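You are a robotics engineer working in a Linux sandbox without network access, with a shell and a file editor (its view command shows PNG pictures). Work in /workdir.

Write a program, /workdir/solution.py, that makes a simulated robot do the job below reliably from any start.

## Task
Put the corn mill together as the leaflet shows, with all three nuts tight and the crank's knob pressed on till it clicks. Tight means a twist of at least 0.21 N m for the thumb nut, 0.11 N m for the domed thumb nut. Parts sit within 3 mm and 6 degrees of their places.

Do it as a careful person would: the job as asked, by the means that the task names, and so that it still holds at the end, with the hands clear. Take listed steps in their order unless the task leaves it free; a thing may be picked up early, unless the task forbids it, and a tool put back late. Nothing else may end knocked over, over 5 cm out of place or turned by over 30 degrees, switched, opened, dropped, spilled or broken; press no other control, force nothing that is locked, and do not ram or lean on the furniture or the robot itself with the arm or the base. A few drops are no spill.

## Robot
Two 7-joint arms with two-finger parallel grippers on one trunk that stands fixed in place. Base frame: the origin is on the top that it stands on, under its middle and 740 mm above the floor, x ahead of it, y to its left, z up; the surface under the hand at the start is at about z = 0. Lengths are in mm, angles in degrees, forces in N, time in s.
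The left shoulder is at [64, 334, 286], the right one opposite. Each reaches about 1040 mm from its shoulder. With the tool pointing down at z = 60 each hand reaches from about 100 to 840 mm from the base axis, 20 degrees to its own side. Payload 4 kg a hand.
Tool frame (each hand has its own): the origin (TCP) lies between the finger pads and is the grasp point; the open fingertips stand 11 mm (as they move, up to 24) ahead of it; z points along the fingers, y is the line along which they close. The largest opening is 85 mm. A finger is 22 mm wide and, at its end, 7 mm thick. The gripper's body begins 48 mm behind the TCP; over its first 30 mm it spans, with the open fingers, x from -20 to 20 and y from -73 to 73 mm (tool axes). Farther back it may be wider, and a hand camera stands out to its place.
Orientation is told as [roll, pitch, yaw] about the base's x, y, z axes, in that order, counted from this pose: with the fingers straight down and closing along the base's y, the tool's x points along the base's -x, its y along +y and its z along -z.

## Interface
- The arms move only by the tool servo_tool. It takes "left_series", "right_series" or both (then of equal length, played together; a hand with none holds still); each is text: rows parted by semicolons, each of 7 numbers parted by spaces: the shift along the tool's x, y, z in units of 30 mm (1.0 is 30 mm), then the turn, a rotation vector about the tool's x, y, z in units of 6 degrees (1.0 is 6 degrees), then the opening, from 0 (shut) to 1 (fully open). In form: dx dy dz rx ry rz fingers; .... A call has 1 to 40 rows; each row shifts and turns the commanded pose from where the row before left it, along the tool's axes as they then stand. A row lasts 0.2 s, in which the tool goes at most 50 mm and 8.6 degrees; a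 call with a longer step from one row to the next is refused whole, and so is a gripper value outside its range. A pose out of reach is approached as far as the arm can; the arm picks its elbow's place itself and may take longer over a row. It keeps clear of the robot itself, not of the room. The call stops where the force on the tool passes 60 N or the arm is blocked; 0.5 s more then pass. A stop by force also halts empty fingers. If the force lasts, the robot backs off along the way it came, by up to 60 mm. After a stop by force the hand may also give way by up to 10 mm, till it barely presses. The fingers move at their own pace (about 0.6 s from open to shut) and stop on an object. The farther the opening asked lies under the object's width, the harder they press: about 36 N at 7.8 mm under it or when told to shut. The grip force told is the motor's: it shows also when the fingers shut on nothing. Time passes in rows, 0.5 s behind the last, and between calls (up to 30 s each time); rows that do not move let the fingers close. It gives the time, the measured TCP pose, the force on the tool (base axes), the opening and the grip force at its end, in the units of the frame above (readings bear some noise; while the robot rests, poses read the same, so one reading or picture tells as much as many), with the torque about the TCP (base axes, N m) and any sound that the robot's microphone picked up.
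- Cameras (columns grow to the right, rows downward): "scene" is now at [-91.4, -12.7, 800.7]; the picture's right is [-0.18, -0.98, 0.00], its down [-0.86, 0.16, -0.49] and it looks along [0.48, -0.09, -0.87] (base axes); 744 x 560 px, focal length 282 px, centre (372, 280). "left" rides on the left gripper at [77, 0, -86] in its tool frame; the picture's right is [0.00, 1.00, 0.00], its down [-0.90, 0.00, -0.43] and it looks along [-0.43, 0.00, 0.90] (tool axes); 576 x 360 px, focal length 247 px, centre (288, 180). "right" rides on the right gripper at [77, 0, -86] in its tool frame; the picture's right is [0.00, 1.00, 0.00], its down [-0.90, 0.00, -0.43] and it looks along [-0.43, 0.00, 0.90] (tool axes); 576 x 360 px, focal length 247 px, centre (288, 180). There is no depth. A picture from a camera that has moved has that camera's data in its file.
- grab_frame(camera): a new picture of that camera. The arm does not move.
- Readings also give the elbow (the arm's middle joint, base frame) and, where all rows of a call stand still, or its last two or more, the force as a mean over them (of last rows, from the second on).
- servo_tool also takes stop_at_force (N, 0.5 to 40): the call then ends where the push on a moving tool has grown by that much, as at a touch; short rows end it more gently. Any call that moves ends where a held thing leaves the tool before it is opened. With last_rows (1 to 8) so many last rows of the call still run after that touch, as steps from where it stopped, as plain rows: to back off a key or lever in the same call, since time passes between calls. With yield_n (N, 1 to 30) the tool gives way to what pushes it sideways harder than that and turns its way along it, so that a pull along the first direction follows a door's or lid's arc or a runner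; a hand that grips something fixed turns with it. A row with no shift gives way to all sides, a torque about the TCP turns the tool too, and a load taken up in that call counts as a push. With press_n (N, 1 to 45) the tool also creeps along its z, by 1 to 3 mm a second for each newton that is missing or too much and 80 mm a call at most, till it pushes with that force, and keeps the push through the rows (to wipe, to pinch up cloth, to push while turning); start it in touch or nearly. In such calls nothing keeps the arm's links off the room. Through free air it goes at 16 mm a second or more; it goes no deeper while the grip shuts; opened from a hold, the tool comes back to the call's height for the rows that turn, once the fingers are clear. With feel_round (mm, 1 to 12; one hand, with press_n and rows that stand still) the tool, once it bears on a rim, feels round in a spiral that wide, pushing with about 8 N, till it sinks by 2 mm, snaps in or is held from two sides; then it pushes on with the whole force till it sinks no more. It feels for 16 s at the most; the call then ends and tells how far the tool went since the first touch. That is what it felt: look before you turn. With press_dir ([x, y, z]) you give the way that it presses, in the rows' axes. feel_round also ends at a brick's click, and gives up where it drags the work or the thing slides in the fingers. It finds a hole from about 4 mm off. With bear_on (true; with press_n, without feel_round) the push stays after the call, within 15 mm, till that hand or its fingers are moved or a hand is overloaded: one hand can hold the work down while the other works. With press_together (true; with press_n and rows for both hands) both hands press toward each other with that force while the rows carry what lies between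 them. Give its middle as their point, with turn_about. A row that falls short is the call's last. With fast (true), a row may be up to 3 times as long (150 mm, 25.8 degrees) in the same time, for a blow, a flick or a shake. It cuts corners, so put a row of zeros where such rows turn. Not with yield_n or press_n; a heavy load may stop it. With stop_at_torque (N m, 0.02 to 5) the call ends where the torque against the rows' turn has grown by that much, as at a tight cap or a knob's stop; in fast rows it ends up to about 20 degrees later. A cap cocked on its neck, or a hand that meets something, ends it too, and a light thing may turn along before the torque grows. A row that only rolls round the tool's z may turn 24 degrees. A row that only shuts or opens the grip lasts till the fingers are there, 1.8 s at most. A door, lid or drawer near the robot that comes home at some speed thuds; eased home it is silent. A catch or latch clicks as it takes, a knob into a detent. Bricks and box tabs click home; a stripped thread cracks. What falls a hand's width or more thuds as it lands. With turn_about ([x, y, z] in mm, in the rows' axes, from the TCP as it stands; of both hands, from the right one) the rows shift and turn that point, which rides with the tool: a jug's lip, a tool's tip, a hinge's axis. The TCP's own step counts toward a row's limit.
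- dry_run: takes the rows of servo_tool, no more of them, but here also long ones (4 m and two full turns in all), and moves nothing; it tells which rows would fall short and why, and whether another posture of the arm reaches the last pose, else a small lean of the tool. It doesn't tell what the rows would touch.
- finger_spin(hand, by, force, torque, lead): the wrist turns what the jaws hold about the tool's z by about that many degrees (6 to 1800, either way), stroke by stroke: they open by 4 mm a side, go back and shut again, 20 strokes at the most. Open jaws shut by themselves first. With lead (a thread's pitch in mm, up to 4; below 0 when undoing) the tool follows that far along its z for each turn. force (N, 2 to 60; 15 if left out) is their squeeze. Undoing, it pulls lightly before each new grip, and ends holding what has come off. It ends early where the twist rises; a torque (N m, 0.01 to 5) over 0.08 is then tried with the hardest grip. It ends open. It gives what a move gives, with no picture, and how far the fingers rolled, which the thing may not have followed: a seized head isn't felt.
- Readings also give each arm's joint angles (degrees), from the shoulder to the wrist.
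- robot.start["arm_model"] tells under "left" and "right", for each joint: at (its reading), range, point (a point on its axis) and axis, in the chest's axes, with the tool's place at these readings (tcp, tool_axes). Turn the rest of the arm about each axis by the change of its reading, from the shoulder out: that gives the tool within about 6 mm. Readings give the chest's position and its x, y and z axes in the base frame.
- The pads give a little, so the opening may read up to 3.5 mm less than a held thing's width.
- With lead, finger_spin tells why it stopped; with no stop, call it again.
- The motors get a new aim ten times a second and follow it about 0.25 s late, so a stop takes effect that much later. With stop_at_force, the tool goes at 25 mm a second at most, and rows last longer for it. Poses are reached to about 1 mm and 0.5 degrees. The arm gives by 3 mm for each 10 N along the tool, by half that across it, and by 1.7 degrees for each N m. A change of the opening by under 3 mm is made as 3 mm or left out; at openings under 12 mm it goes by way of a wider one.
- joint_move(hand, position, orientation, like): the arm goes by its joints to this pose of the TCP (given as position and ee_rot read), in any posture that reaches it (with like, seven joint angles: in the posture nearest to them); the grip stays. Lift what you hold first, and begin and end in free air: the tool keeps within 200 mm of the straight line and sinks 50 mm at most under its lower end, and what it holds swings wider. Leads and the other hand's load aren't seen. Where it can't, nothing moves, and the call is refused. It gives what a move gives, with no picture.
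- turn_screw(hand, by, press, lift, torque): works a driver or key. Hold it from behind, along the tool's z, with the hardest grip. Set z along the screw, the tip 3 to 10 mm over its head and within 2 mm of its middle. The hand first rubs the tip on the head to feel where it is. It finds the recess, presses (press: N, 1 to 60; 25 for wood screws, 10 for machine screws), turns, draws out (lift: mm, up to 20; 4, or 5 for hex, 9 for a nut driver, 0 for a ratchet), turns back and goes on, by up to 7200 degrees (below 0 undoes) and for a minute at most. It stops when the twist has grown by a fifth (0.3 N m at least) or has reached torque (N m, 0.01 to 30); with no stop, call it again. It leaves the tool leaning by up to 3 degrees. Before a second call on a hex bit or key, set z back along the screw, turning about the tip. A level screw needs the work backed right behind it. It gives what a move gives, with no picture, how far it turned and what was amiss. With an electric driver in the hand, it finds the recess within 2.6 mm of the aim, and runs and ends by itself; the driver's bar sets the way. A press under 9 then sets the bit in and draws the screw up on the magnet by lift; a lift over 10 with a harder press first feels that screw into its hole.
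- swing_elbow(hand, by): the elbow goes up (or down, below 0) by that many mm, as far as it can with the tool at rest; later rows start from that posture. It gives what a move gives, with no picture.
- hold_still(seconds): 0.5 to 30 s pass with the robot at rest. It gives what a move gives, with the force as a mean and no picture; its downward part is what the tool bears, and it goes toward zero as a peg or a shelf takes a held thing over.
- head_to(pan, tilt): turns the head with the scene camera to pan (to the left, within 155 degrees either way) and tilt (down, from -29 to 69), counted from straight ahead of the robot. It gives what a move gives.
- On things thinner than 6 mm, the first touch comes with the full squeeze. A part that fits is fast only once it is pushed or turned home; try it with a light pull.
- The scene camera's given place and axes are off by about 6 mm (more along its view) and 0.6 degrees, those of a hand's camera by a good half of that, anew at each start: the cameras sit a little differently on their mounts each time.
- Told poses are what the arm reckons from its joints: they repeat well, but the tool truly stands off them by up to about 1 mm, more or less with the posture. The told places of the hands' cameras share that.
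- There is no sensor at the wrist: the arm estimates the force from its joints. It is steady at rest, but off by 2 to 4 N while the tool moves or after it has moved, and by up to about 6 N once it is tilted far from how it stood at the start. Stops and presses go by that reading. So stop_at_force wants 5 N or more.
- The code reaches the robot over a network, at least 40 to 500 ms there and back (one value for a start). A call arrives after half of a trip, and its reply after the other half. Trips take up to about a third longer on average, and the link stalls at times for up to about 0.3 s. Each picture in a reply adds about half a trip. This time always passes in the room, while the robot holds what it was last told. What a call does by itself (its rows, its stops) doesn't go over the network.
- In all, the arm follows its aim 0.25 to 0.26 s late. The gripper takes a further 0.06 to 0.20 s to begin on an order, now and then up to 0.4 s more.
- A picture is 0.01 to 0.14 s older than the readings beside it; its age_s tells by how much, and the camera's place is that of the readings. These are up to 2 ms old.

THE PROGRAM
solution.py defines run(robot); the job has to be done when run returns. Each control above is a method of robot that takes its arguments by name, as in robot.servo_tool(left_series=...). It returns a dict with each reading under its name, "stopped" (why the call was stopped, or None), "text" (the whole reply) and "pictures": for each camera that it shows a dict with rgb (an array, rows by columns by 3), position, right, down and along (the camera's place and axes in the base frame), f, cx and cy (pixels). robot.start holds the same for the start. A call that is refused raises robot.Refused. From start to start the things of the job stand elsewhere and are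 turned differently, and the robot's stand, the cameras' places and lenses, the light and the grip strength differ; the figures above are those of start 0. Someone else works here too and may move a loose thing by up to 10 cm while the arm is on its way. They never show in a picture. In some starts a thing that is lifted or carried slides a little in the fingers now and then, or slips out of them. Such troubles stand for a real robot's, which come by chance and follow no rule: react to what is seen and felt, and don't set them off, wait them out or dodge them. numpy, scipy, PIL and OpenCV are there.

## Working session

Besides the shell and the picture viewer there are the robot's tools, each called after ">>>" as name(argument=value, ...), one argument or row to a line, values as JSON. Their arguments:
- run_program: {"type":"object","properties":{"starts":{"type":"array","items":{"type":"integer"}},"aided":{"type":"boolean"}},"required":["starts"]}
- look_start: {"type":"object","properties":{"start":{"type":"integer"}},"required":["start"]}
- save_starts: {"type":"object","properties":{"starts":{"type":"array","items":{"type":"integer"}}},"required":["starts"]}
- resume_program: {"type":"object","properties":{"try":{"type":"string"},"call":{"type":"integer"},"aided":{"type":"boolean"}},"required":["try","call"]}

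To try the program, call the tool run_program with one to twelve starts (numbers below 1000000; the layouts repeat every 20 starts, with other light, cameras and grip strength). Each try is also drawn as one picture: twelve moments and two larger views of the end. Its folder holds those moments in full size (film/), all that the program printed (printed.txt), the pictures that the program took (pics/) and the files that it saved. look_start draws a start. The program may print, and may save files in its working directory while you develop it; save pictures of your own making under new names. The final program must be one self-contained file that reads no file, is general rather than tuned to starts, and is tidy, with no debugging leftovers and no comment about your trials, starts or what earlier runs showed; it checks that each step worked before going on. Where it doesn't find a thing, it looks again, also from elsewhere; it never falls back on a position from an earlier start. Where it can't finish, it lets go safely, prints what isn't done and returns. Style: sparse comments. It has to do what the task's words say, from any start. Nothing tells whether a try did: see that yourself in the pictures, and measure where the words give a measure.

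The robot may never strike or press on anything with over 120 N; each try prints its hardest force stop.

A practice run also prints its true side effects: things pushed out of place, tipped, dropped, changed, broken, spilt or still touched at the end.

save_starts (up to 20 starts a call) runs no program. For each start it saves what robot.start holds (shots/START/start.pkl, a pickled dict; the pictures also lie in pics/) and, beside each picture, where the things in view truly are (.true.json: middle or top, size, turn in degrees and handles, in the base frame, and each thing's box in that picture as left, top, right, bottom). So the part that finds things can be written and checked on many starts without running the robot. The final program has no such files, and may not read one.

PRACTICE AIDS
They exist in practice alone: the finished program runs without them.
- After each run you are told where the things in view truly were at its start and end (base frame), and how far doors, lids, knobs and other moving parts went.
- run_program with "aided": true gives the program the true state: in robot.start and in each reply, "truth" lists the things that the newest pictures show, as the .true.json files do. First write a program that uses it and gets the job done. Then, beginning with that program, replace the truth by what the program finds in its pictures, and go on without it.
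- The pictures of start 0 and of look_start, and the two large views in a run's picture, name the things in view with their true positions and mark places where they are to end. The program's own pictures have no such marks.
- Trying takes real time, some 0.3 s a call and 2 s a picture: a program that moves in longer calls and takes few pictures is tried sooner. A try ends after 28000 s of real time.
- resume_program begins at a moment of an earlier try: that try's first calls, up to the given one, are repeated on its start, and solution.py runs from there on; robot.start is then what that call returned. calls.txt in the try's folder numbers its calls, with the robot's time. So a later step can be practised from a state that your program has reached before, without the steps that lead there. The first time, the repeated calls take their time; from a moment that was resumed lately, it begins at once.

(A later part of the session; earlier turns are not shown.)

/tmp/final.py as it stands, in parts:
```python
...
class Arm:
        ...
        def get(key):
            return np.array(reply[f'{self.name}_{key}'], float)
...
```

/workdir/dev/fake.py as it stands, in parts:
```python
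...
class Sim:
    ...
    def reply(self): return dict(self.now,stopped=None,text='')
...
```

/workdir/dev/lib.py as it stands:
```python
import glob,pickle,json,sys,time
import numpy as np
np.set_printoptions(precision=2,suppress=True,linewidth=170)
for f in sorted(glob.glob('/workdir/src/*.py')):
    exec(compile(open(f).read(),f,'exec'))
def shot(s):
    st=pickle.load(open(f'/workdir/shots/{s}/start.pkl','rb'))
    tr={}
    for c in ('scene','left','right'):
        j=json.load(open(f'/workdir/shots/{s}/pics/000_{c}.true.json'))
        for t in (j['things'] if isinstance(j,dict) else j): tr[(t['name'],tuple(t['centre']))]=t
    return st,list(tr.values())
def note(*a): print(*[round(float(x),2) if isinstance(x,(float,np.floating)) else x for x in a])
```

```bash
cd /workdir; cat dev/dry.py; cat dev/build.py; cat dev/final.py; cat dev/run_drop.py; wc -l src/*
```

```text
"""Runs the whole job on a kinematic stand-in with perfect vision: python dev/dry.py layouts..."""
exec(open('/workdir/dev/fake.py').read())
import traceback
LAY=pickle.load(open('/workdir/dev/layouts.pkl','rb'))
OUT=[]
def note(*a):
    if a[0] in('set aside','TROUBLE','fork','crank yaw','drag'): OUT.append('<%s>'%' '.join(str(np.round(x,1)) if not isinstance(x,str) else x for x in a if not (isinstance(x,np.ndarray) and abs(x).max()>2)))
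    if a[0]=='reach for': OUT.append('%s:%s%d/%d'%(a[1][:5],a[2][0],a[3],a[4]))
def fit_in_hand(load,view): return .7
def fit_along(thing,view,others,place,values):
    if thing.model is DRAWER:
        v=-(thing.own[1,3]+21.3)
    else: v=0
    thing.own=place(v); return .7,v
Scout.confirm=lambda *a,**k:None
Scout.glance=Scout.cross_check=lambda *a,**k:None
def search(self):
    for t in self.room.inventory:
        if t.own is not None: t.lost=False
Scout.search=search
Room.look=lambda *a,**k:None
gap_=Job.drawer_gap
def gap(self,*a):
    seen=[]; Room.look=lambda *a:seen.append(1) or 1
    r=gap_(self,*a); Room.look=lambda *a,**k:None
    if not seen: OUT.append('<NO DRAWER VIEW>')
    return r
Job.drawer_gap=gap
Scout.spot_crank_=Scout.spot_crank
def spot(self):
    case=self.room.the(CASE); seen=[]; Room.look=lambda *a:seen.append(1) or 1
    self.look_closely(apply(case.T, circle(PIN_X, 200, 30)[:, :3]), 240, 0, 180, 15); Room.look=lambda *a,**k:None
    if not seen: OUT.append('<NO VIEW>')
Scout.spot_crank=spot
class Dry(Sim):
    calls=0; travel=0; width=0
    def joint_move(self,hand,position,orientation,like):
        self.calls+=1; self.high+=[position[2]]*any(a.load is not None and a.name==hand for a in self.job.arms); self.travel+=np.abs(np.array(like)-self.now[hand+'_joint angles']).max(); return Sim.joint_move(self,hand,position,orientation,like)
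    def servo_tool(self,**k):
        if 'press_n' in k: return dict(self.reply(),heard='snap')
        r=Sim.servo_tool(self,**k)
        for n in('left','right'):
            if self.now[n+'_joint angles'] is None: raise RuntimeError('out of reach')
            if self.now[n+'_finger_gap']==0: self.now[n+'_finger_gap']=self.width.get(n,0)
        return self.reply()
    spins=0
    def finger_spin(self,**k):
        self.spins+=1; self.now[k['hand']+'_finger_gap']=38
        return dict(self.reply(),**{"fingers rolled":1080},stopped=None if self.spins%2 else "torque asked for")
def make(s):
    sim=Dry(s); sim.width={}; sim.high=[]; job=sim.job=Job(sim); room=job.room
    room.table=find_table(View(sim.start['pictures']['scene'])); room.floor=100.
    cells=apply(room.table,list(itertools.product(range(-385,386,22),range(-583,584,22),[10]))); job.scout.cells=cells[room.fixed_distance(cells)>10]
    for t in LAY[s]:
        m=globals()[NAMES[t['name']]]; T=true_pose(t)
        if m is SPINDLE: m,T=HOLDER,raised(T,-8)
        th=next(x for x in room.inventory if x.model is m and x.lost); th.own,th.lost=T,False
    lf=room.the(LEAFLET); lf.own=find_leaflet(View(sim.start['pictures']['scene']),room); lf.lost=False
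    reach=job.reach_for
    def reach_for(thing,plan): sim.width[plan.arm.name]=plan.grip.width; reach(thing,plan)
    job.reach_for=reach_for
    hold,feel,pin=job.hold_crank,job.feel_top,job.find_pin
    def hold_crank(fork,h): sim.width[fork.arm.name]=22; hold(fork,h)
    def find_pin(*a):
        with contextlib.suppress(Trouble): pin(*a)
    job.hold_crank,job.feel_top,job.find_pin,job.scout.surveyed=hold_crank,lambda *a:feel(*a)*0,find_pin,True
    return sim,job
if __name__=='__main__':
  for s in map(int,sys.argv[1:]):
    sim,job=make(s); OUT.clear(); t0=time.time()
    miss=[t.name for t in job.room.inventory if t.lost]
    job.scout.catch_up=lambda n:None
    try:
        for a in job.arms: a.park()
        for step in STEPS:
            if step.model.name in miss: continue
            if not job.do(step): OUT.append('FAILED'); break
        job.leave()
    except Exception: OUT.append(traceback.format_exc()[-900:])
    print(s,miss,'%.0fs'%(time.time()-t0),sim.calls,int(sim.travel),'high %d/%d'%(sum(z>330 for z in sim.high),len(sim.high)),' '.join(OUT),flush=True)
"""build.py runner last [run step]"""
import sys,glob,pickle,base64,zlib,numpy as np
s=''.join(open(f).read() for f in sorted(glob.glob('/workdir/src/*.py')))+open('/workdir/dev/harness.py').read()
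s+='LAST = %s\n'%sys.argv[2]
if len(sys.argv)>3:
    d=pickle.load(open(f'/workdir/runs/{sys.argv[3]}/log.pkl','rb'))
    st=dict([x for x in d['states'] if x['step']==int(sys.argv[4])][-1]); st['start']={k:v for k,v in d['start'].items() if k not in('truth','text')}
    st['start']['pictures']={k:dict(p,rgb=p['rgb'] if k=='scene' else p['rgb']*0) for k,p in st['start']['pictures'].items()}
    s+='import zlib\nSTATE = pickle.loads(zlib.decompress(base64.b64decode(%r)))\nBASE = STATE["call"]\n'%base64.b64encode(zlib.compress(pickle.dumps(st)))
    print('resume at call',st['call'],glob.glob(f'/workdir/runs/{sys.argv[3]}*'))
else: s+='STATE, BASE = None, 0\n'
s+=open(f'/workdir/dev/run_{sys.argv[1]}.py').read()
open('/workdir/solution.py','w').write(s); compile(s,'s','exec')
"""Builds the final program and checks it for unused or undefined names."""
import glob,re,ast,builtins,collections,sys
s=''.join(l for f in sorted(glob.glob('/workdir/src/*.py')) for l in open(f) if not l.lstrip().startswith('note('))
assert 'note(' not in s and 'traceback' not in s
tree=ast.parse(s); open(sys.argv[1] if len(sys.argv)>1 else '/workdir/solution.py','w').write(s)
loads=collections.Counter(n.id for n in ast.walk(tree) if isinstance(n,ast.Name) and isinstance(n.ctx,ast.Load))
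attrs=collections.Counter(n.attr for n in ast.walk(tree) if isinstance(n,ast.Attribute) and isinstance(n.ctx,ast.Load))
defined=set(dir(builtins))
for n in ast.walk(tree):
    if isinstance(n,(ast.FunctionDef,ast.ClassDef)):
        defined.add(n.name)
        if not loads[n.name] and not attrs[n.name] and not n.name.startswith('__') and n.name!='run': print('unused def',n.name)
    if isinstance(n,ast.Name) and isinstance(n.ctx,ast.Store):
        defined.add(n.id)
        if not loads[n.id] and not attrs[n.id] and n.id!='_': print('unused name',n.id,n.lineno)
    if isinstance(n,ast.arg): defined.add(n.arg)
    if isinstance(n,ast.ExceptHandler): defined.add(n.name)
    if isinstance(n,ast.alias):
        defined.add(n.asname or n.name)
        if not loads[n.asname or n.name]: print('unused import',n.name)
    if isinstance(n,ast.Attribute) and isinstance(n.ctx,ast.Store) and not attrs[n.attr]: print('unused attr',n.attr,n.lineno)
    if isinstance(n,ast.FunctionDef):
        used={m.id for m in ast.walk(n) if isinstance(m,ast.Name) and isinstance(m.ctx,ast.Load)}
        for m in ast.walk(n):
            k=m.id if isinstance(m,ast.Name) and isinstance(m.ctx,ast.Store) else m.arg if isinstance(m,ast.arg) else None
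            if k and k not in used and k not in('_','self'): print('unused local',k,'in',n.name,m.lineno)
print('undefined',set(loads)-defined,'long',[i+1 for i,l in enumerate(s.split('\n')) if len(l)>120],'lines',s.count('\n'),'comments',sum('#' in l for l in s.split('\n')))

TRUE_NAMES={'CASE':'corn mill case','DRAWER':'meal drawer','BUSH':'brass bush','DOMED_NUT':'domed thumb nut','KNOB':'crank knob'}
def true_name(m): return next((v for k,v in TRUE_NAMES.items() if globals()[k] is m), m.name)
def compare(th):
    for e in LOG[::-1][:30]:
        c=[t for t in e['reply'].get('truth') or [] if t['name']==true_name(th.model)]
        if c:
            t=min(c,key=lambda t:np.linalg.norm(np.array(t['centre'])-th.centre)); h=th.hull
            return note('COMPARE',th.name,'lost' if th.lost else 'found','belief',(h.min(0)+h.max(0))/2,th.T[2,:3],'truth',t['centre'],t['tilt'],t['yaw'],t['foot_top_z'])
    note('COMPARE',th.name,'lost' if th.lost else 'found','no truth')
def run(robot):
    tap, states = Tap(robot, robot.start), []
    def save(): pickle.dump(dict(start=robot.start, now=robot.start, states=states, state=None), open('log.pkl', 'wb'))
    rnd=np.random.default_rng(int(abs(sum(robot.start['left_position'])+sum(robot.start['right_position']))*10)+SEED)
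    job = Job(tap); JOB.append(job); room=job.room
    search, take, due = job.scout.search, job.take, set()
    def search_():
        wanted=[t for t in room.inventory if t.lost and t.own is not None]
        views=search()
        for t in wanted: compare(t)
        return views
    def take_(thing, plan):
        take(thing, plan)
        if thing.model not in due: return
        due.discard(thing.model); arm=plan.arm
        places=job.free_places(thing,[(0,0)])
        for n in range(600):
            phi=rnd.uniform(*((110,150) if n<300 and rnd_high else (70,110)))
            a=rnd.uniform(0,2*np.pi)
            T=turn(Z,rnd.uniform(0,360))@turn([np.cos(a),np.sin(a),0],phi)@shift(*-thing.model.middle)
            h=rnd.uniform(40,80+n%300/2)
            T=shift(*places[rnd.integers(len(places))%(3*len(places)//8+1)][:2,3],h-apply(T,thing.model.hull)[:,2].min())@T
            tool=T@inverse(thing.own); q=arm.chain.posture(tool); hand=hand_spheres(FULL_GAP)
            if q is None or tool[2,2]>0.3 or arm.chain.slack(q)<8 or room.clearance(arm,q,np.vstack([hand,arm.spheres()]),other=False)[0]<25 or (apply(tool,hand[:,:3])[:,2]-hand[:,3]).min()<30: continue
            try: arm.travel(tool)
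            except NoWay: continue
            note('DROP',thing.name,phi,h,T[:3,3])
            arm.load=None; thing.ride_on(None); thing.lost=True
            arm.fingers(FULL_GAP); arm.call('hold_still',seconds=1)
            arm.line(shift(*-tool[:3,2]*60)@tool); arm.setbacks=[]; room.errand=None
            raise Trouble('dropped on purpose')
    job.scout.search, job.take = search_, take_
    def stand_up(model):
        for attempt in range(5):
            try:
                if attempt: job.withdraw()
                job.scout.catch_up([model])
                for arm in job.arms:
                    if arm.load: job.put_back(arm)
                th=room.the(model)
                if th.lost: return note('RESULT',model.name,'lost')
                if model in due:
                    plans=sorted(ways_to_take(th,job.arms,GRIPS[model]),key=lambda p:p.cost-abs(p.grip.tilt)/2)
                    if not plans: return note('RESULT',model.name,'no take')
                    job.take(th,plans[0]); job.put_back(plans[0].arm); return note('RESULT',model.name,'not dropped')
                ups=GRIPS[model] if model in (DRAWER,CRANK) else upright_grips(model)
                k=[s.model for s in STEPS].index(model); seat=hanging(0,0) if model is CRANK else STEPS[k].seat
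                job.prepare(th,job.case.T@seat,60,job.arms,ups)
                if th.T[2,2]>.99:
                    job.scout.examine(th); compare(th)
                return note('RESULT',model.name,'done')
            except Trouble as t:
                note('TROUBLE',str(t)); job.weigh(t)
                if isinstance(t,NoPlan): break
        note('RESULT',model.name,'failed')
    try:
        job.arms[0].call('hold_still', seconds=0.5); states.append(state_of(job,0)); save()
        job.scout.catch_up([CASE])
        late=[CRANK]+list(rnd.choice([THUMB_NUT,DOMED_NUT,KNOB,SETTING_RING],2,replace=False))
        early=list(rnd.choice([DRAWER,RING_BURR,SPINDLE,CONE_BURR,HOPPER,SLEEVE,BRIDGE,BUSH],5,replace=False))
        note('plan',[m.name for m in late+early])
        for m in late:
            note('=== stand up',m.name); due.add(m); rnd_high=rnd.random()<.6; job.weigh(None); stand_up(m); due.clear(); job.withdraw()
        due.update(early)
        for i,step in enumerate(STEPS[:9]):
            if not due: break
            rnd_high=rnd.random()<.6
            job.arms[0].call('hold_still', seconds=0.5); states.append(state_of(job,i)); note('=== step',i); save()
            dropped=step.model in due; ok=job.do(step)
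            if dropped or not ok: note('RESULT',step.model.name,'fitted' if ok else 'failed')
            if not ok and i in (1,2,5,6,7): break
        job.leave(); room.look(); print('end')
    except Exception:
        note(traceback.format_exc()[-1500:]); print(traceback.format_exc()[-150:])
    finally:
        save()
SEED=0
    93 src/a_geom.py
   181 src/b_solid.py
    51 src/c_models.py
   102 src/d_kin.py
   355 src/e_motion.py
   104 src/f_view.py
   105 src/g_fit.py
   289 src/h_find.py
   241 src/i_plan.py
   292 src/j_scout.py
   276 src/k_job.py
   298 src/l_steps.py
  2387 total
```

```bash
cd /workdir; cat >> dev/lib.py <<'EOF'
import traceback
read_ = Arm.read
def read_more(self, reply):
    read_(self, reply); self.reply = reply
    self.force, self.torque = [np.array(reply.get(f'{self.name}_{k}', (0,0,0)), float) for k in ('contact_force', 'wrist_torque')]
Arm.read = read_more
EOF
sed -i "s/if a\[0\] in('set aside','TROUBLE','fork','crank yaw','drag')/if a[0] in('set aside','TROUBLE','fork','crank yaw','drag','BUG')/" dev/dry.py
export OMP_NUM_THREADS=1 OPENBLAS_NUM_THREADS=1; (python dev/dry.py 0 > /tmp/d0.txt 2>&1 &  python dev/dry.py 15 > /tmp/d15.txt 2>&1; wait); cat /tmp/d0.txt /tmp/d15.txt
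```

```text
0 [] 66s 83 4690 high 2/36 <set aside hopper [0. 0. 1.]> hoppe:l0/1 drawe:r0/8 ring :l0/1 spind:l30/12 cone :l30/11 hoppe:l30/11 sleev:l0/1 sleev:l0/3 bridg:r0/2 bush:r30/15 <set aside thumb nut [0. 0. 1.]> thumb:r40/27 thumb:r0/2 <set aside thumb nut [0. 0. 1.]> thumb:r15/9 thumb:r0/1 setti:r45/18 <crank yaw 0> crank:l-15/10 <fork left 21.1 45> domed:r0/9 <set aside knob [-1.   0.   0.1]> knob:r110/40 <set aside knob [0. 0. 1.]> knob:l45/19 knob:r0/3
15 [] 51s 74 4581 high 2/31 <set aside ring burr [0. 0. 1.]> ring :l15/11 drawe:l20/13 ring :l0/3 spind:l30/16 cone :r30/11 hoppe:r45/16 sleev:l15/7 sleev:l0/1 bridg:r0/3 bush:r0/2 thumb:r0/2 thumb:l0/12 setti:r15/7 <crank yaw 180> crank:r0/1 <fork left 24.3 45> domed:r0/6 <set aside knob [0. 0. 1.]> knob:r-35/13 knob:l0/4
```

```bash
cd /workdir; cat src/k_job.py src/l_steps.py | cut -c1-160 | head -300
```

```text
# ---------------------------------------------------------------- handling parts

LANE = Box((-52, 52), (-208, -55), (0, 60))  # what the drawer needs in front of the case


class Hands:
    """Takes parts, carries them and puts them down."""

    def __init__(self, robot):
        self.room = Room()
        self.arms = [Arm(robot, name, self.room) for name in ('left', 'right')]
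        self.scout = Scout(self.room)
        self.case = self.room.the(CASE)

    def reach_for(self, thing, plan):
        """Brings the open fingers round the thing."""
        arm, plan.arm.grip = plan.arm, plan.grip
        note('reach for', thing.name, arm.name, plan.grip.tilt, plan.cost)
        narrower = plan.grip.wide < arm.gap
        if narrower:
            arm.fingers(plan.grip.wide)
        arm.travel(raised(thing.T @ plan.hold, HOVER), [thing.T @ plan.hold])
        if not narrower:
            arm.fingers(plan.grip.wide)
        view = self.room.look(arm)
        score = self.scout.confirm(thing, view)
        if thing.base is None and thing not in self.scout.examined:
            self.scout.cross_check(thing, view, score)
        tool = thing.T @ plan.hold
        over = thing.hull[:, 2].max() + 8 - lowest(tool, plan.grip.hand)
        arm.go(raised(tool, min(over, HOVER)), step=15)
        self.scout.confirm(thing, self.room.look(arm))
        self.scout.glance(view)
        tool = thing.T @ plan.hold
        arm.go(raised(tool, min(over, HOVER)))
        arm.go(tool, step=4, stop_at_force=12)

    def take(self, thing, plan):
        arm = plan.arm
        self.reach_for(thing, plan)
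        arm.fingers(0)
        note('gripped', arm.gap, plan.grip.width, arm.squeeze, arm.force)
        if not -3 < arm.gap - plan.grip.width < 2.2:
            arm.fingers(plan.grip.wide)
            thing.root.lost = True
            thing.ride_on(None)
            thing.lost = True
            raise Trouble(f'the fingers missed the {thing.name}')
        thing.ride_on(arm)
        thing.own = shift(y=inverse(plan.hold)[1, 3] - thing.own[1, 3]) @ thing.own
        arm.load, tool = thing, arm.aim
        arm.go(raised(tool, 30), step=10)
        arm.go(raised(tool, HOVER), step=25)

    def let_go(self, arm, base, seat, up):
        thing, arm.load = arm.load, None
        note('let go', thing.name, (inverse(base.T @ seat if base else seat) @ thing.T)[:3, 3], arm.force)
        thing.base, thing.own = base, seat
        arm.fingers(arm.grip.wide - 4)
        arm.go(raised(arm.aim, 20), step=8)
        arm.go(raised(arm.aim, up - 20), step=25)

    def free_places(self, thing, rests):
        """Poses in which the thing could rest out of the way, the handiest first."""
        room, cells = self.room, self.scout.cells
        space = np.minimum.reduce([room.edge_distance(cells) - 20, room.fixed_distance(cells) - 50]
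                                  + [other.distance(cells) - other.hull[:, 2].max() / 4 for other in room.things
                                     if other is not thing and other.base not in self.arms])
        if not self.case.lost:
            space = np.minimum(space, LANE.distance(apply(inverse(self.case.T), cells)) - 10)
        space -= thing.model.radius
        reach = np.array([np.linalg.norm((cells - arm.chain.shoulder)[:, :2], axis=1) for arm in self.arms])
        cost = np.linalg.norm(cells - thing.centre, axis=1) / 10 + np.maximum(70 - space, 0)
        cost += np.abs(reach - 460).mean(0) / 4 + np.maximum(150 - cells[:, 0], 0) / 3
        cost[space < 15] = np.inf
        places = []
        while len(places) < 8 and cost.min() < np.inf:
            places.append(cells[cost.argmin()])
            cost[np.linalg.norm(cells - places[-1], axis=1) < 80] = np.inf
        return [T for rest in rests for place in places for T in restings(thing.model, place, rest)]

    def set_down(self, arm, places, check=False):
        """Puts the load on the table, in the first of these poses that the arm manages."""
        thing = arm.load
        for place in places:
            cost, spin = best_spin(arm, thing, place, inverse(thing.own), arm.grip.hand, HOVER, least=0)
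            if cost < np.inf:
                arm.travel(raised(place @ spin @ inverse(thing.own), HOVER))
                fit_in_hand(thing, self.room.look(arm))
                tool = place @ spin @ inverse(thing.own)
                arm.go(raised(tool, 35), step=15)
                if not arm.line(raised(tool, 10), step=4, stop_at_force=10):
                    arm.line(raised(tool, -3), step=1.5, stop_at_force=5)
                self.let_go(arm, None, shift(*(thing.T - place)[:2, 3]) @ place, HOVER)
                if check or place[2, 2] < 0.99:  # it may have rolled or toppled
                    self.look_again(thing)
                return
        raise NoPlan(f'there is no place for the {thing.name}')

    def set_aside(self, thing, suits=lambda: True, righting=False):
        """Moves a loose thing to a free place that suits, if need be as it lies; tells whether there was a way."""
        start, takes = thing.T, list(ways_to_take(thing, self.arms, GRIPS[thing.model] + SPARE_GRIPS[thing.model]))
        places = self.free_places(thing, rests_up_to(thing)[:-1 if righting else None])
        for i, place in enumerate(places if takes else ()):
            plan = plan_move(takes, thing, place, HOVER)
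            thing.T = place
            suitable = plan and suits()
            thing.T = start
            if suitable:
                note('set aside', thing.name, place[:3, 3], place[2, :3])
                self.take(thing, plan)
                self.set_down(plan.arm, places[i:] + places[:i])
                return True
        return False

    def drag(self, thing):
        arm, tool, way = plan_drag(thing, self.arms)
        note('drag', thing.name, arm.name, way)
        arm.fingers(0)
        arm.travel(raised(tool, HOVER), [tool, shift(*way) @ tool])
        arm.go(raised(tool, 15), step=8, stop_at_force=12)
        arm.line(raised(tool, -8), step=2, stop_at_force=5)
        arm.press(7, between(arm.aim, shift(*way) @ arm.aim, 3, 8))
        arm.go(raised(arm.aim, 20), step=5)
        arm.go(raised(arm.aim, HOVER - 20), step=25)
        self.look_again(thing)

    def look_again(self, thing):
        thing.lost = True
        self.scout.search()
        if thing.lost:
            raise Trouble(f'the {thing.name} has got away')

    def prepare(self, thing, goal, top, arms, choice):
        """A plan to bring the thing to the goal; where there is none, it or its neighbours are moved first."""
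        def plan(ignore=()):
            return plan_move(ways_to_take(thing, arms, choice, ignore), thing, goal, top, ignore)

        def any_takes(ignore=()):
            return ways_to_take(thing, self.arms, GRIPS[thing.model] + SPARE_GRIPS[thing.model], ignore)

        def can_be_righted():
            takes = list(any_takes())
            return any(plan_move(takes, thing, T, HOVER) for rest in rests_up_to(thing)[:-1]
                       for T in restings(thing.model, thing.centre, rest))

        def make_room(hindered, *poses):
            hand = np.vstack([apply(T @ hindered.hold, hindered.grip.hand[:, :3]) for T in poses])
            nearest = sorted(others, key=lambda other: other.distance(hand).min())
            return any(self.set_aside(other) for other in nearest[:2])
        for _ in range(6):
            direct = plan()
            if direct:
                return direct
            others = [other for other in self.room.loose if other is not thing]
            hindered = plan(others)
            if hindered and make_room(hindered, thing.T, goal):
                continue
            if thing.base:
                break
            tipped = len(rests_up_to(thing)) > 1
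            if self.set_aside(thing, plan) or tipped and (self.set_aside(thing, righting=True)
                                                          or self.set_aside(thing, can_be_righted)):
                continue
            hindered = next(any_takes(others), None)
            if not (hindered and make_room(hindered, thing.T)):
                self.drag(thing)
        raise NoPlan(f'no grip suits the {thing.name}')

    def head_room(self, goal, entry):
        """From how high the load comes down: it arrives above all of the mill."""
        mill = max(thing.hull[:, 2].max() for thing in self.room.things if thing.root is self.case)
        return max(entry + 30, mill + 15 - goal[2, 3])

    def aim(self, arm, base, seat):
        """Looks at the load and at where it goes; gives the tool's pose that has the load on its seat."""
        view = self.room.look(arm)
        fit_in_hand(arm.load, view)
        self.scout.confirm(base, view)
        return base.T @ seat @ inverse(arm.load.own)

    def line_up(self, arm, base, seat, entry):
        """Brings the load to just above its way in; gives the tool's pose that has it on the seat."""
        load, top = arm.load, self.head_room(base.T @ seat, entry)
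        cost, spin = best_spin(arm, load, base.T @ seat, inverse(load.own), arm.grip.hand, top, least=0)
        if cost == np.inf:
            raise NoPlan(f'the {load.name} cannot be put on in this grip')
        tool = base.T @ seat @ spin @ inverse(load.own)
        arm.travel(raised(tool, top), [tool])
        for _ in range(2):
            tool = self.aim(arm, base, seat @ spin)
            if strain(arm, tool, entry + 4, arm.grip.hand, [load], -1) == np.inf:
                raise Trouble(f'the {load.name} sits askew in the fingers')
            arm.go(raised(tool, entry + 4), step=12, stop_at_force=15)
        return tool

    def sink(self, arm, tool):
        """Lowers the tool to this pose, feeling for the way in at each rim; tells how far it stays short."""
        def short():
            return arm.T[2, 3] - tool[2, 3]
        for _ in range(4):
            start = short()
            heights = np.r_[np.arange(start, start - 8, -2), np.arange(start - 8, 6, -4), np.arange(6, -2.1, -2)]
            heights = np.unique(heights[(heights < start) & (heights > -2.1)])[::-1]
            arm.play([raised(tool, h) for h in heights], stop_at_force=7)
            note('sink', arm.reply['stopped'], arm.T[:3, 3] - tool[:3, 3], arm.force)
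            if short() < 2:
                break
            stuck = short()
            if arm.load.model is CRANK and stuck < 15:
                self.feel_for_square(arm)
            if short() > stuck - 1.5:
                arm.press(8, [arm.aim] * 5, feel_round=5)
            note('feel', arm.T[:3, 3] - tool[:3, 3], arm.force)
            tool = shift(*(arm.T - tool)[:2, 3]) @ tool
            if not 2 < short() < stuck - 1.5:
                break
        arm.press(8, [arm.aim] * 6)
        note('press', arm.T[:3, 3] - tool[:3, 3], arm.force)
        return short()

    def feel_for_square(self, arm):
        """Turns the crank to and fro on the spindle, so that it drops onto the square."""
        hub, start = arm.load.T[:3, 3], arm.T[2, 3]
        for side in 1, -1:
            angles = side * np.r_[np.arange(3, 50, 3), np.arange(48, -1, -4)]
            arm.press(5, [shift(*hub) @ turn(Z, angle) @ shift(*-hub) @ arm.aim for angle in angles])
            if arm.T[2, 3] < start - 1.5:
                break

    def insert(self, arm, base, seat, entry):
        """Lowers the load onto its seat, and keeps hold of it."""
        short = self.sink(arm, self.line_up(arm, base, seat, entry))
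        if short > 3.5:
            fit_in_hand(arm.load, self.room.look(arm))
            short = (arm.load.T - base.T @ seat)[2, 3]
        if short > 3.5:
            raise Trouble(f'the {arm.load.name} stays {short:.0f} mm above its seat')

    def feel_top(self, arm, thing):
        """Comes down on the thing with shut fingers; tells how far above its top they touch."""
        top = apply(thing.T, Z * thing.model.hull[:, 2].max())
        tool = tool_pose(top, heading(-arm.T[:3, 0])) @ shift(z=-fingertip(0))
        arm.go(raised(arm.aim, (tool - arm.aim)[2, 3] + 20), step=10)
        arm.fingers(0)
        arm.go(raised(tool, 20))
        arm.line(raised(tool, -8), step=2, stop_at_force=5)
        arm.press(5, [arm.aim] * 4)
        note('top', thing.name, (arm.T - tool)[:3, 3], arm.force)
        return (arm.T - tool)[2, 3]

    def put_back(self, arm):
        if arm.load.model is SPINDLE and abs(arm.grip.tilt) < 40 and not self.room.the(HOLDER).lost:
            self.insert(arm, self.room.the(HOLDER), IN_HOLDER, 21)
            self.let_go(arm, self.room.the(HOLDER), IN_HOLDER, HOVER)
        else:
            self.set_down(arm, self.free_places(arm.load, RESTS[arm.load.model]), check=True)

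    def withdraw(self):
        """Takes both hands straight up and away from what they were at."""
        for arm in sorted(self.arms, key=lambda arm: arm.busy):
            arm.aim = arm.T
            if arm.load is None and arm.squeeze > 5:
                arm.fingers(arm.gap + 14)
            if arm.busy:
                arm.twin.park(arm.body(arm.q))
            tops = [thing.hull[:, 2].max() for thing in self.room.besides(arm.load) if thing.model is not LEAFLET
                    and np.linalg.norm((thing.centre - arm.T[:3, 3])[:2]) < thing.model.radius + 100]
            rise = max(tops + [80]) + 25 - lowest(arm.T, arm.spheres())
            while rise > 0 and arm.chain.posture(raised(arm.T, rise)) is None:
                rise -= 15
            if rise > 0:
                arm.line(raised(arm.T, rise), step=5, stop_at_force=20)
            arm.busy = False


# ---------------------------------------------------------------- the job

class Step:
    """A part, its seat on the case, and how far above the seat its way in begins. Nuts have a thread and a torque."""

    def __init__(self, model, x, y, z, entry, pitch=None, torque=None):
        self.model, self.seat, self.entry, self.pitch, self.torque = model, shift(x, y, z), entry, pitch, torque


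STEPS = (Step(DRAWER, 0, -21.3, 12, 20), Step(RING_BURR, 0, 0, 74, 8), Step(SPINDLE, 0, 0, 61, 21),
         Step(CONE_BURR, 0, 0, 84, 130), Step(HOPPER, 0, 0, 93, 120),
         Step(SLEEVE, POST_X, 0, 74, 103), Step(SLEEVE, -POST_X, 0, 74, 103),
         Step(BRIDGE, 0, 0, 150, 63), Step(BUSH, 0, 0, 150, 63),
         Step(THUMB_NUT, POST_X, 0, 162, 15, 1.25, 0.32), Step(THUMB_NUT, -POST_X, 0, 162, 15, 1.25, 0.32),
         Step(SETTING_RING, 0, 0, 174, 39), Step(CRANK, 0, 0, 190, 23),
         Step(DOMED_NUT, 0, 0, 203, 10, 1.0, 0.18), Step(KNOB, PIN_X, 0, 201, 21))
TURNS = 6  # from where a nut takes hold to its seat
STROKE = 180
LOOSE_SAG, TIGHT_SAG = 7.0, 2.5  # of the crank, before and after its nut is on
ON_PIN = shift(PIN_X, 0, 11)
```

```bash
cd /workdir; cat src/l_steps.py | cut -c1-160 | tail -275
```

```text
class Job(Hands):
    def part_for(self, step):
        """The part that is on its seat already, else the one in a hand, else a loose one."""
        parts = [thing for thing in self.room.things if thing.model is step.model]
        seated = [thing for thing in parts if thing.root is self.case]
        here = [thing for thing in seated if step.model in (DRAWER, KNOB)
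                or np.linalg.norm((thing.T - self.case.T @ step.seat)[:2, 3]) < 30]
        free = sorted((thing for thing in parts if thing not in seated), key=lambda thing: thing.base not in self.arms)
        if self.case.lost or not here + free:
            raise Trouble(f'the {(CASE if self.case.lost else step.model).name} is not to be found')
        return (here + free)[0]

    def fetch(self, thing, seat, entry, arms=None, choice=None):
        """Gives the arm that then holds the thing."""
        arms, choice = arms or self.arms, choice or GRIPS[thing.model]
        if thing.base in self.arms and (thing.base not in arms or thing.base.grip not in choice):
            self.put_back(thing.base)
        if thing.base not in self.arms:
            goal = self.case.T @ seat
            self.take(thing, self.prepare(thing, goal, self.head_room(goal, entry), arms, choice))
        return thing.base

    def put_on(self, step, thing, seat=None):
        seat = step.seat if seat is None else seat
        if thing.base is not self.case:
            arm = self.fetch(thing, seat, step.entry)
            self.insert(arm, self.case, seat, step.entry)
            self.let_go(arm, self.case, seat, max(step.entry + 30, 80))

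    def slide_in(self, step, drawer):
        if drawer.base is not self.case:
            if drawer.base is None:
                self.clear_lane(drawer)
            self.feed(drawer, step)
        self.push_home(drawer, step.seat, self.drawer_gap(drawer, step.seat))
        if self.drawer_gap(drawer, step.seat) > 2.5:
            raise Trouble('the drawer is not home')
        drawer.own = step.seat

    def clear_lane(self, drawer):
        for _ in range(6):
            others = [thing for thing in self.room.loose if thing is not drawer
                      and LANE.distance(apply(inverse(self.case.T), thing.hull)).min() < 3]
            if not others:
                return
            if not any(self.set_aside(thing) for thing in others):
                break
        raise NoPlan('the way of the drawer cannot be cleared')

    def feed(self, drawer, step):
        """Slides the drawer in as far as the fingers allow."""
        out = shift(0, -114, 2.5) @ step.seat
        arm = self.fetch(drawer, out, step.entry)
        arm.go(self.line_up(arm, self.case, out, step.entry), step=4, stop_at_force=10)
        tool = self.aim(arm, self.case, out)
        across, inward = self.case.T[:3, 0], self.case.T[:3, 1]
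        for side, up in (0, 0), (0, 1.5), (0, -2), (1.5, 0), (-1.5, 0):
            mouth = shift(*side * across + up * Z) @ tool
            arm.go(mouth)
            if not arm.line(shift(*inward * 22) @ mouth, step=2.5, stop_at_force=6):
                break
        else:
            arm.line(tool)
            raise Trouble('the drawer does not enter')
        arm.line(shift(*inward * 84) @ raised(tool, -1), step=4, stop_at_force=8)
        left = (inverse(self.case.T @ step.seat) @ drawer.T)[1, 3]
        if left < -45:
            arm.line(tool, step=10)
            raise Trouble('the drawer jams')
        self.let_go(arm, self.case, shift(y=left) @ step.seat, 80)

    def drawer_gap(self, drawer, seat):
        """Looks how far the drawer stands out."""
        front = apply(drawer.T, list(itertools.product((-45, 0, 45), (-65, -45), (25, 45))))
        view = self.scout.look_closely(front, 250, heading(self.case.T[:3, 1]), 90, 25)
        if view:
            self.scout.confirm(self.case, view)
            fit_along(drawer, view, self.room.things, lambda y: shift(y=-y) @ seat, np.arange(-1, 60, 1.5))
            note('drawer', (seat - drawer.own)[1, 3])
        return (seat - drawer.own)[1, 3]

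    def push_home(self, drawer, seat, gap):
        """Pushes the drawer by its knob, with the fingers shut."""
        pushes = [Grip(stabbing((0, -84, 23), 8, yaw, tilt), 0, tilt).T for yaw in (90, -90) for tilt in (0, 15, -15)]
        options = [(sum(strain(arm, T @ push, 90, hand_spheres(0), [drawer]) for T in (drawer.T, self.case.T @ seat))
                    + 10 * abs(push[1, 2]), arm, push) for arm in self.arms for push in pushes]
        cost, arm, push = min(options, key=first)
        if cost == np.inf:
            raise NoPlan('the drawer is out of reach')
        start, inward = drawer.T @ push, self.case.T[:3, 1]
        arm.fingers(0)
        arm.travel(raised(start, 90), [start])
        arm.go(raised(start, 30), step=20)
        arm.go(start, step=4, stop_at_force=10)
        arm.line(shift(*inward * max(gap - 2, 0)) @ start, step=4, stop_at_force=12)
        arm.line(shift(*inward * (gap + 13)) @ start, step=1.5, stop_at_force=5)
        note('pushed', arm.reply['stopped'], (arm.T - start)[:3, 3] @ inward - gap, arm.force)
        drawer.own = shift(y=min((arm.T - start)[:3, 3] @ inward - gap - 3, 0)) @ seat
        arm.go(shift(*inward * -10) @ arm.aim, step=5)
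        arm.go(raised(arm.aim, 90), step=25)

    def hang_crank(self, step, crank):
        """The crank goes on as in the leaflet, unless no hand could then hold it for its nut."""
        costs = {0: 0, 180: 25, 90: 50, 270: 50}
        yaw = min(costs, key=lambda yaw: costs[yaw] + plan_fork(self.arms, crank, self.case.T @ hanging(yaw, 0)).cost)
        note('crank yaw', yaw)
        self.put_on(step, crank, hanging(yaw, 0))
        crank.own = hanging(heading(crank.own[:, 0]), LOOSE_SAG)

    def screw_on(self, step, nut, arms=None, prepare=lambda: None):
        arms = arms or [arm for arm in self.arms if elbow_room(arm, self.case.T @ step.seat) > 50] or self.arms
        thread = TURNS * step.pitch
        if nut.base is self.case:
            prepare()
            plan = plan_from_above(nut, arms)
            self.reach_for(nut, plan)
            arm = plan.arm
        else:
            start = raised(step.seat, thread)
            arm = self.fetch(nut, start, step.entry - thread, arms, upright_grips(nut.model))
            prepare()
            self.insert(arm, self.case, start, step.entry - thread)
            if (arm.T - start @ arm.grip.T)[2, 3] > 2.4:  # let go on top of its stud, it would fall
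                raise Trouble(f'the {nut.name} is not on its thread')
            arm.load, nut.base, nut.own = None, self.case, start
        self.tighten(arm, nut, step)
        arm.fingers(arm.grip.wide)
        high = self.feel_top(arm, nut)
        arm.go(raised(arm.aim, 60), step=15)
        if abs(high) > 3:
            nut.own = raised(step.seat, max(high, 0))
            raise Trouble(f'the {nut.name} is {high:.0f} mm off its seat')

    def tighten(self, arm, nut, step):
        """Spins the nut down, a stroke at a time: near the end of the wrist's range the elbow would swing out."""
        left = (nut.own - step.seat)[2, 3]
        end = np.r_[arm.T[:2, 3], (step.seat @ arm.grip.T)[2, 3]]
        for _ in range(30):
            stroke = float(np.clip(STROKE / 2 - arm.roll, 40, STROKE))
            reply = arm.call('finger_spin', hand=arm.name, by=stroke, lead=step.pitch, torque=step.torque)
            arm.aim, arm.opening = arm.T, arm.gap / FULL_GAP
            left = max(left - reply['fingers rolled'] / 360 * step.pitch, 0)
            nut.own = raised(step.seat, left)
            note('spin', left, arm.T[:3, 3] - end, arm.gap, arm.force, arm.torque, arm.q.round())
            if 10 < arm.gap < arm.grip.width:
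                nut.ride_on(None)
                nut.lost = True
                raise Trouble(f'the {nut.name} has come off')
            if 'torque asked for' in (reply['stopped'] or ''):
                nut.own = step.seat
                return
            arm.fingers(arm.grip.width + 9)
            tool = tool_pose(end + left * Z, heading(-arm.T[:, 0]))
            arm.go(*[tool @ turn(Z, -share * (arm.roll + STROKE / 2)) for share in (0, 0.5, 1)], step=2)
        raise Trouble(f'the {nut.name} does not get tight')

    def lock_crank(self, step, nut):
        """Screws on the domed nut. One hand forks the crank's end, or the spindle would turn along."""
        crank = self.room.the(CRANK)
        self.scout.spot_crank()
        yaw = heading(crank.own[:, 0])
        fork = plan_fork(self.arms, crank, self.case.T @ hanging(yaw, 0))
        if fork.arm is None:
            raise NoPlan('no hand can hold the crank')
        note('fork', fork.arm.name, fork.cost, fork.grip.tilt)
        self.screw_on(step, nut, [fork.arm.twin], lambda: self.hold_crank(fork, hanging(yaw, 0) @ fork.hold))
        fork.arm.fingers(38)
        crank.own = hanging(yaw - 2, TIGHT_SAG)  # the nut has taken it along through the fork's play
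        self.withdraw()

    def hold_crank(self, fork, hold):
        arm = fork.arm
        arm.travel(raised(self.case.T @ hold, 60), [self.case.T @ hold])
        arm.fingers(40)
        arm.go(self.case.T @ hold, step=4, stop_at_force=10)
        arm.fingers(0)
        note('forked', arm.gap)
        if not 12 < arm.gap < 32:
            raise Trouble('the fingers missed the crank')
        arm.fingers(25)
        arm.busy = True

    def press_on(self, step, knob):
        crank = self.room.the(CRANK)
        if knob.base is not crank:
            self.scout.spot_crank()
            seat = shift(*apply(crank.own @ ON_PIN, Z * step.entry) - Z * step.entry)
            arm = self.fetch(knob, seat, step.entry, choice=upright_grips(KNOB))
            self.find_pin(arm, self.line_up(arm, self.case, seat, step.entry), step.entry)
            crank.own = hanging(heading((inverse(self.case.T) @ knob.T)[:, 3]), TIGHT_SAG)
            self.let_go(arm, crank, ON_PIN, 60)
        plan = plan_from_above(knob, self.arms)
        arm = plan.arm
        arm.travel(raised(knob.T @ plan.hold, 60))
        if self.feel_top(arm, knob) < -10:
            knob.ride_on(None)
            knob.lost = True
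            raise Trouble('the knob is not on its pin')
        for push in range(10, 45, 6):  # the pin leans outward under the push
            arm.press(push, [shift(*crank.T[:2, 0] * min(k / 5, 1)) @ arm.aim for k in range(1, 10)])
            note('press knob', push, (arm.T - knob.T)[:3, 3], arm.force)
            if 'snap' in self.room.sounds or 'click' in self.room.sounds:
                arm.go(raised(arm.aim, 60), step=6)
                return
        raise Trouble('the knob does not click')

    def find_pin(self, arm, tool, entry):
        """Lowers the knob onto its pin. It hops about to find it, as the crank would swing away from a rub."""
        self.room.sounds = ''
        for spot in np.vstack([[0, 0], circle(2.2, 0, 2.3)[:, :2], circle(4.2, 0, 2.6)[:, :2]]):
            there = shift(*spot) @ tool
            arm.go(raised(arm.aim, (tool - arm.aim)[2, 3] + entry + 4), raised(there, entry + 4), step=5)
            stopped = arm.line(raised(there, -9), step=2, stop_at_force=6)
            if stopped and (arm.T - tool)[2, 3] > 11:
                arm.press(6, [arm.aim] * 4)
            note('pin', spot, stopped, (arm.T - there)[:3, 3], arm.force)
            if not stopped:
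                break
            if (arm.T - tool)[2, 3] < 11:
                return
        raise Trouble('the knob does not find its pin')

    def do(self, step):
        """Does one step, with more tries if it goes wrong."""
        actions = {DRAWER: self.slide_in, THUMB_NUT: self.screw_on, CRANK: self.hang_crank, DOMED_NUT: self.lock_crank,
                   KNOB: self.press_on}
        self.weigh(None)
        for attempt in range(12):
            try:
                if attempt:
                    self.withdraw()
                self.scout.catch_up([CASE, step.model] + [HOLDER] * (step.model is SPINDLE))
                for arm in self.arms:
                    if arm.load and (arm.load.model is not step.model or attempt % 2 == 0):
                        self.put_back(arm)
                actions.get(step.model, self.put_on)(step, self.part_for(step))
                return True
            except Exception as trouble:
                print(f'{step.model.name}: {trouble}')
                note('TROUBLE', str(trouble) if isinstance(trouble, Trouble) else 'BUG ' + traceback.format_exc())
                self.weigh(trouble)
                if isinstance(trouble, NoPlan):
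                    self.scout.distrust(step.model)
        return False

    def weigh(self, trouble):
        """Holds the trouble against the pose last made for; where no pose is left, all get a new chance."""
        if trouble is None or isinstance(trouble, NoPlan):
            for arm in self.arms:
                arm.setbacks = []
        elif self.room.errand:
            arm, T = self.room.errand
            arm.setbacks += [T] * (4 if isinstance(trouble, NoWay) else 1)
        self.room.errand = None

    def leave(self):
        """Puts down what is held and draws the arms in."""
        for _ in range(3 if self.scout.surveyed else 0):
                self.withdraw()
                for arm in self.arms:
                    if arm.load:
                        self.put_back(arm)
                for arm in self.arms:
                    arm.park()
                return


def run(robot):
    job, steps = Job(robot), list(STEPS)
    while steps and job.do(steps[0]):
        del steps[0]
    job.leave()
    print(f'Not fitted: {", ".join(step.model.name for step in steps)}.' if steps else 'The mill is put together.')
```

```bash
cd /workdir; python dev/final.py; mkdir -p old/src020; cp src/* old/src020/; cp solution.py old/final020.py; head -30 solution.py
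```

```text
unused local eye in edges 123
undefined set() long [] lines 2357 comments 34
"""Puts the corn mill together, step by step as its leaflet shows."""
import contextlib
import functools
import itertools
import math

import cv2
import numpy as np
from scipy.spatial.transform import Rotation

X, Y, Z = np.eye(3)
FINGERS_DOWN = np.diag([-1.0, 1.0, -1.0])
FULL_GAP = 85.3


class Trouble(Exception):
    """A step did not work out."""


class NoWay(Trouble):
    """An arm cannot get somewhere; nothing has been touched."""


class NoPlan(Trouble):
    """No arm and no grip will do."""


# ---------------------------------------------------------------- geometry

def first(pair):
```

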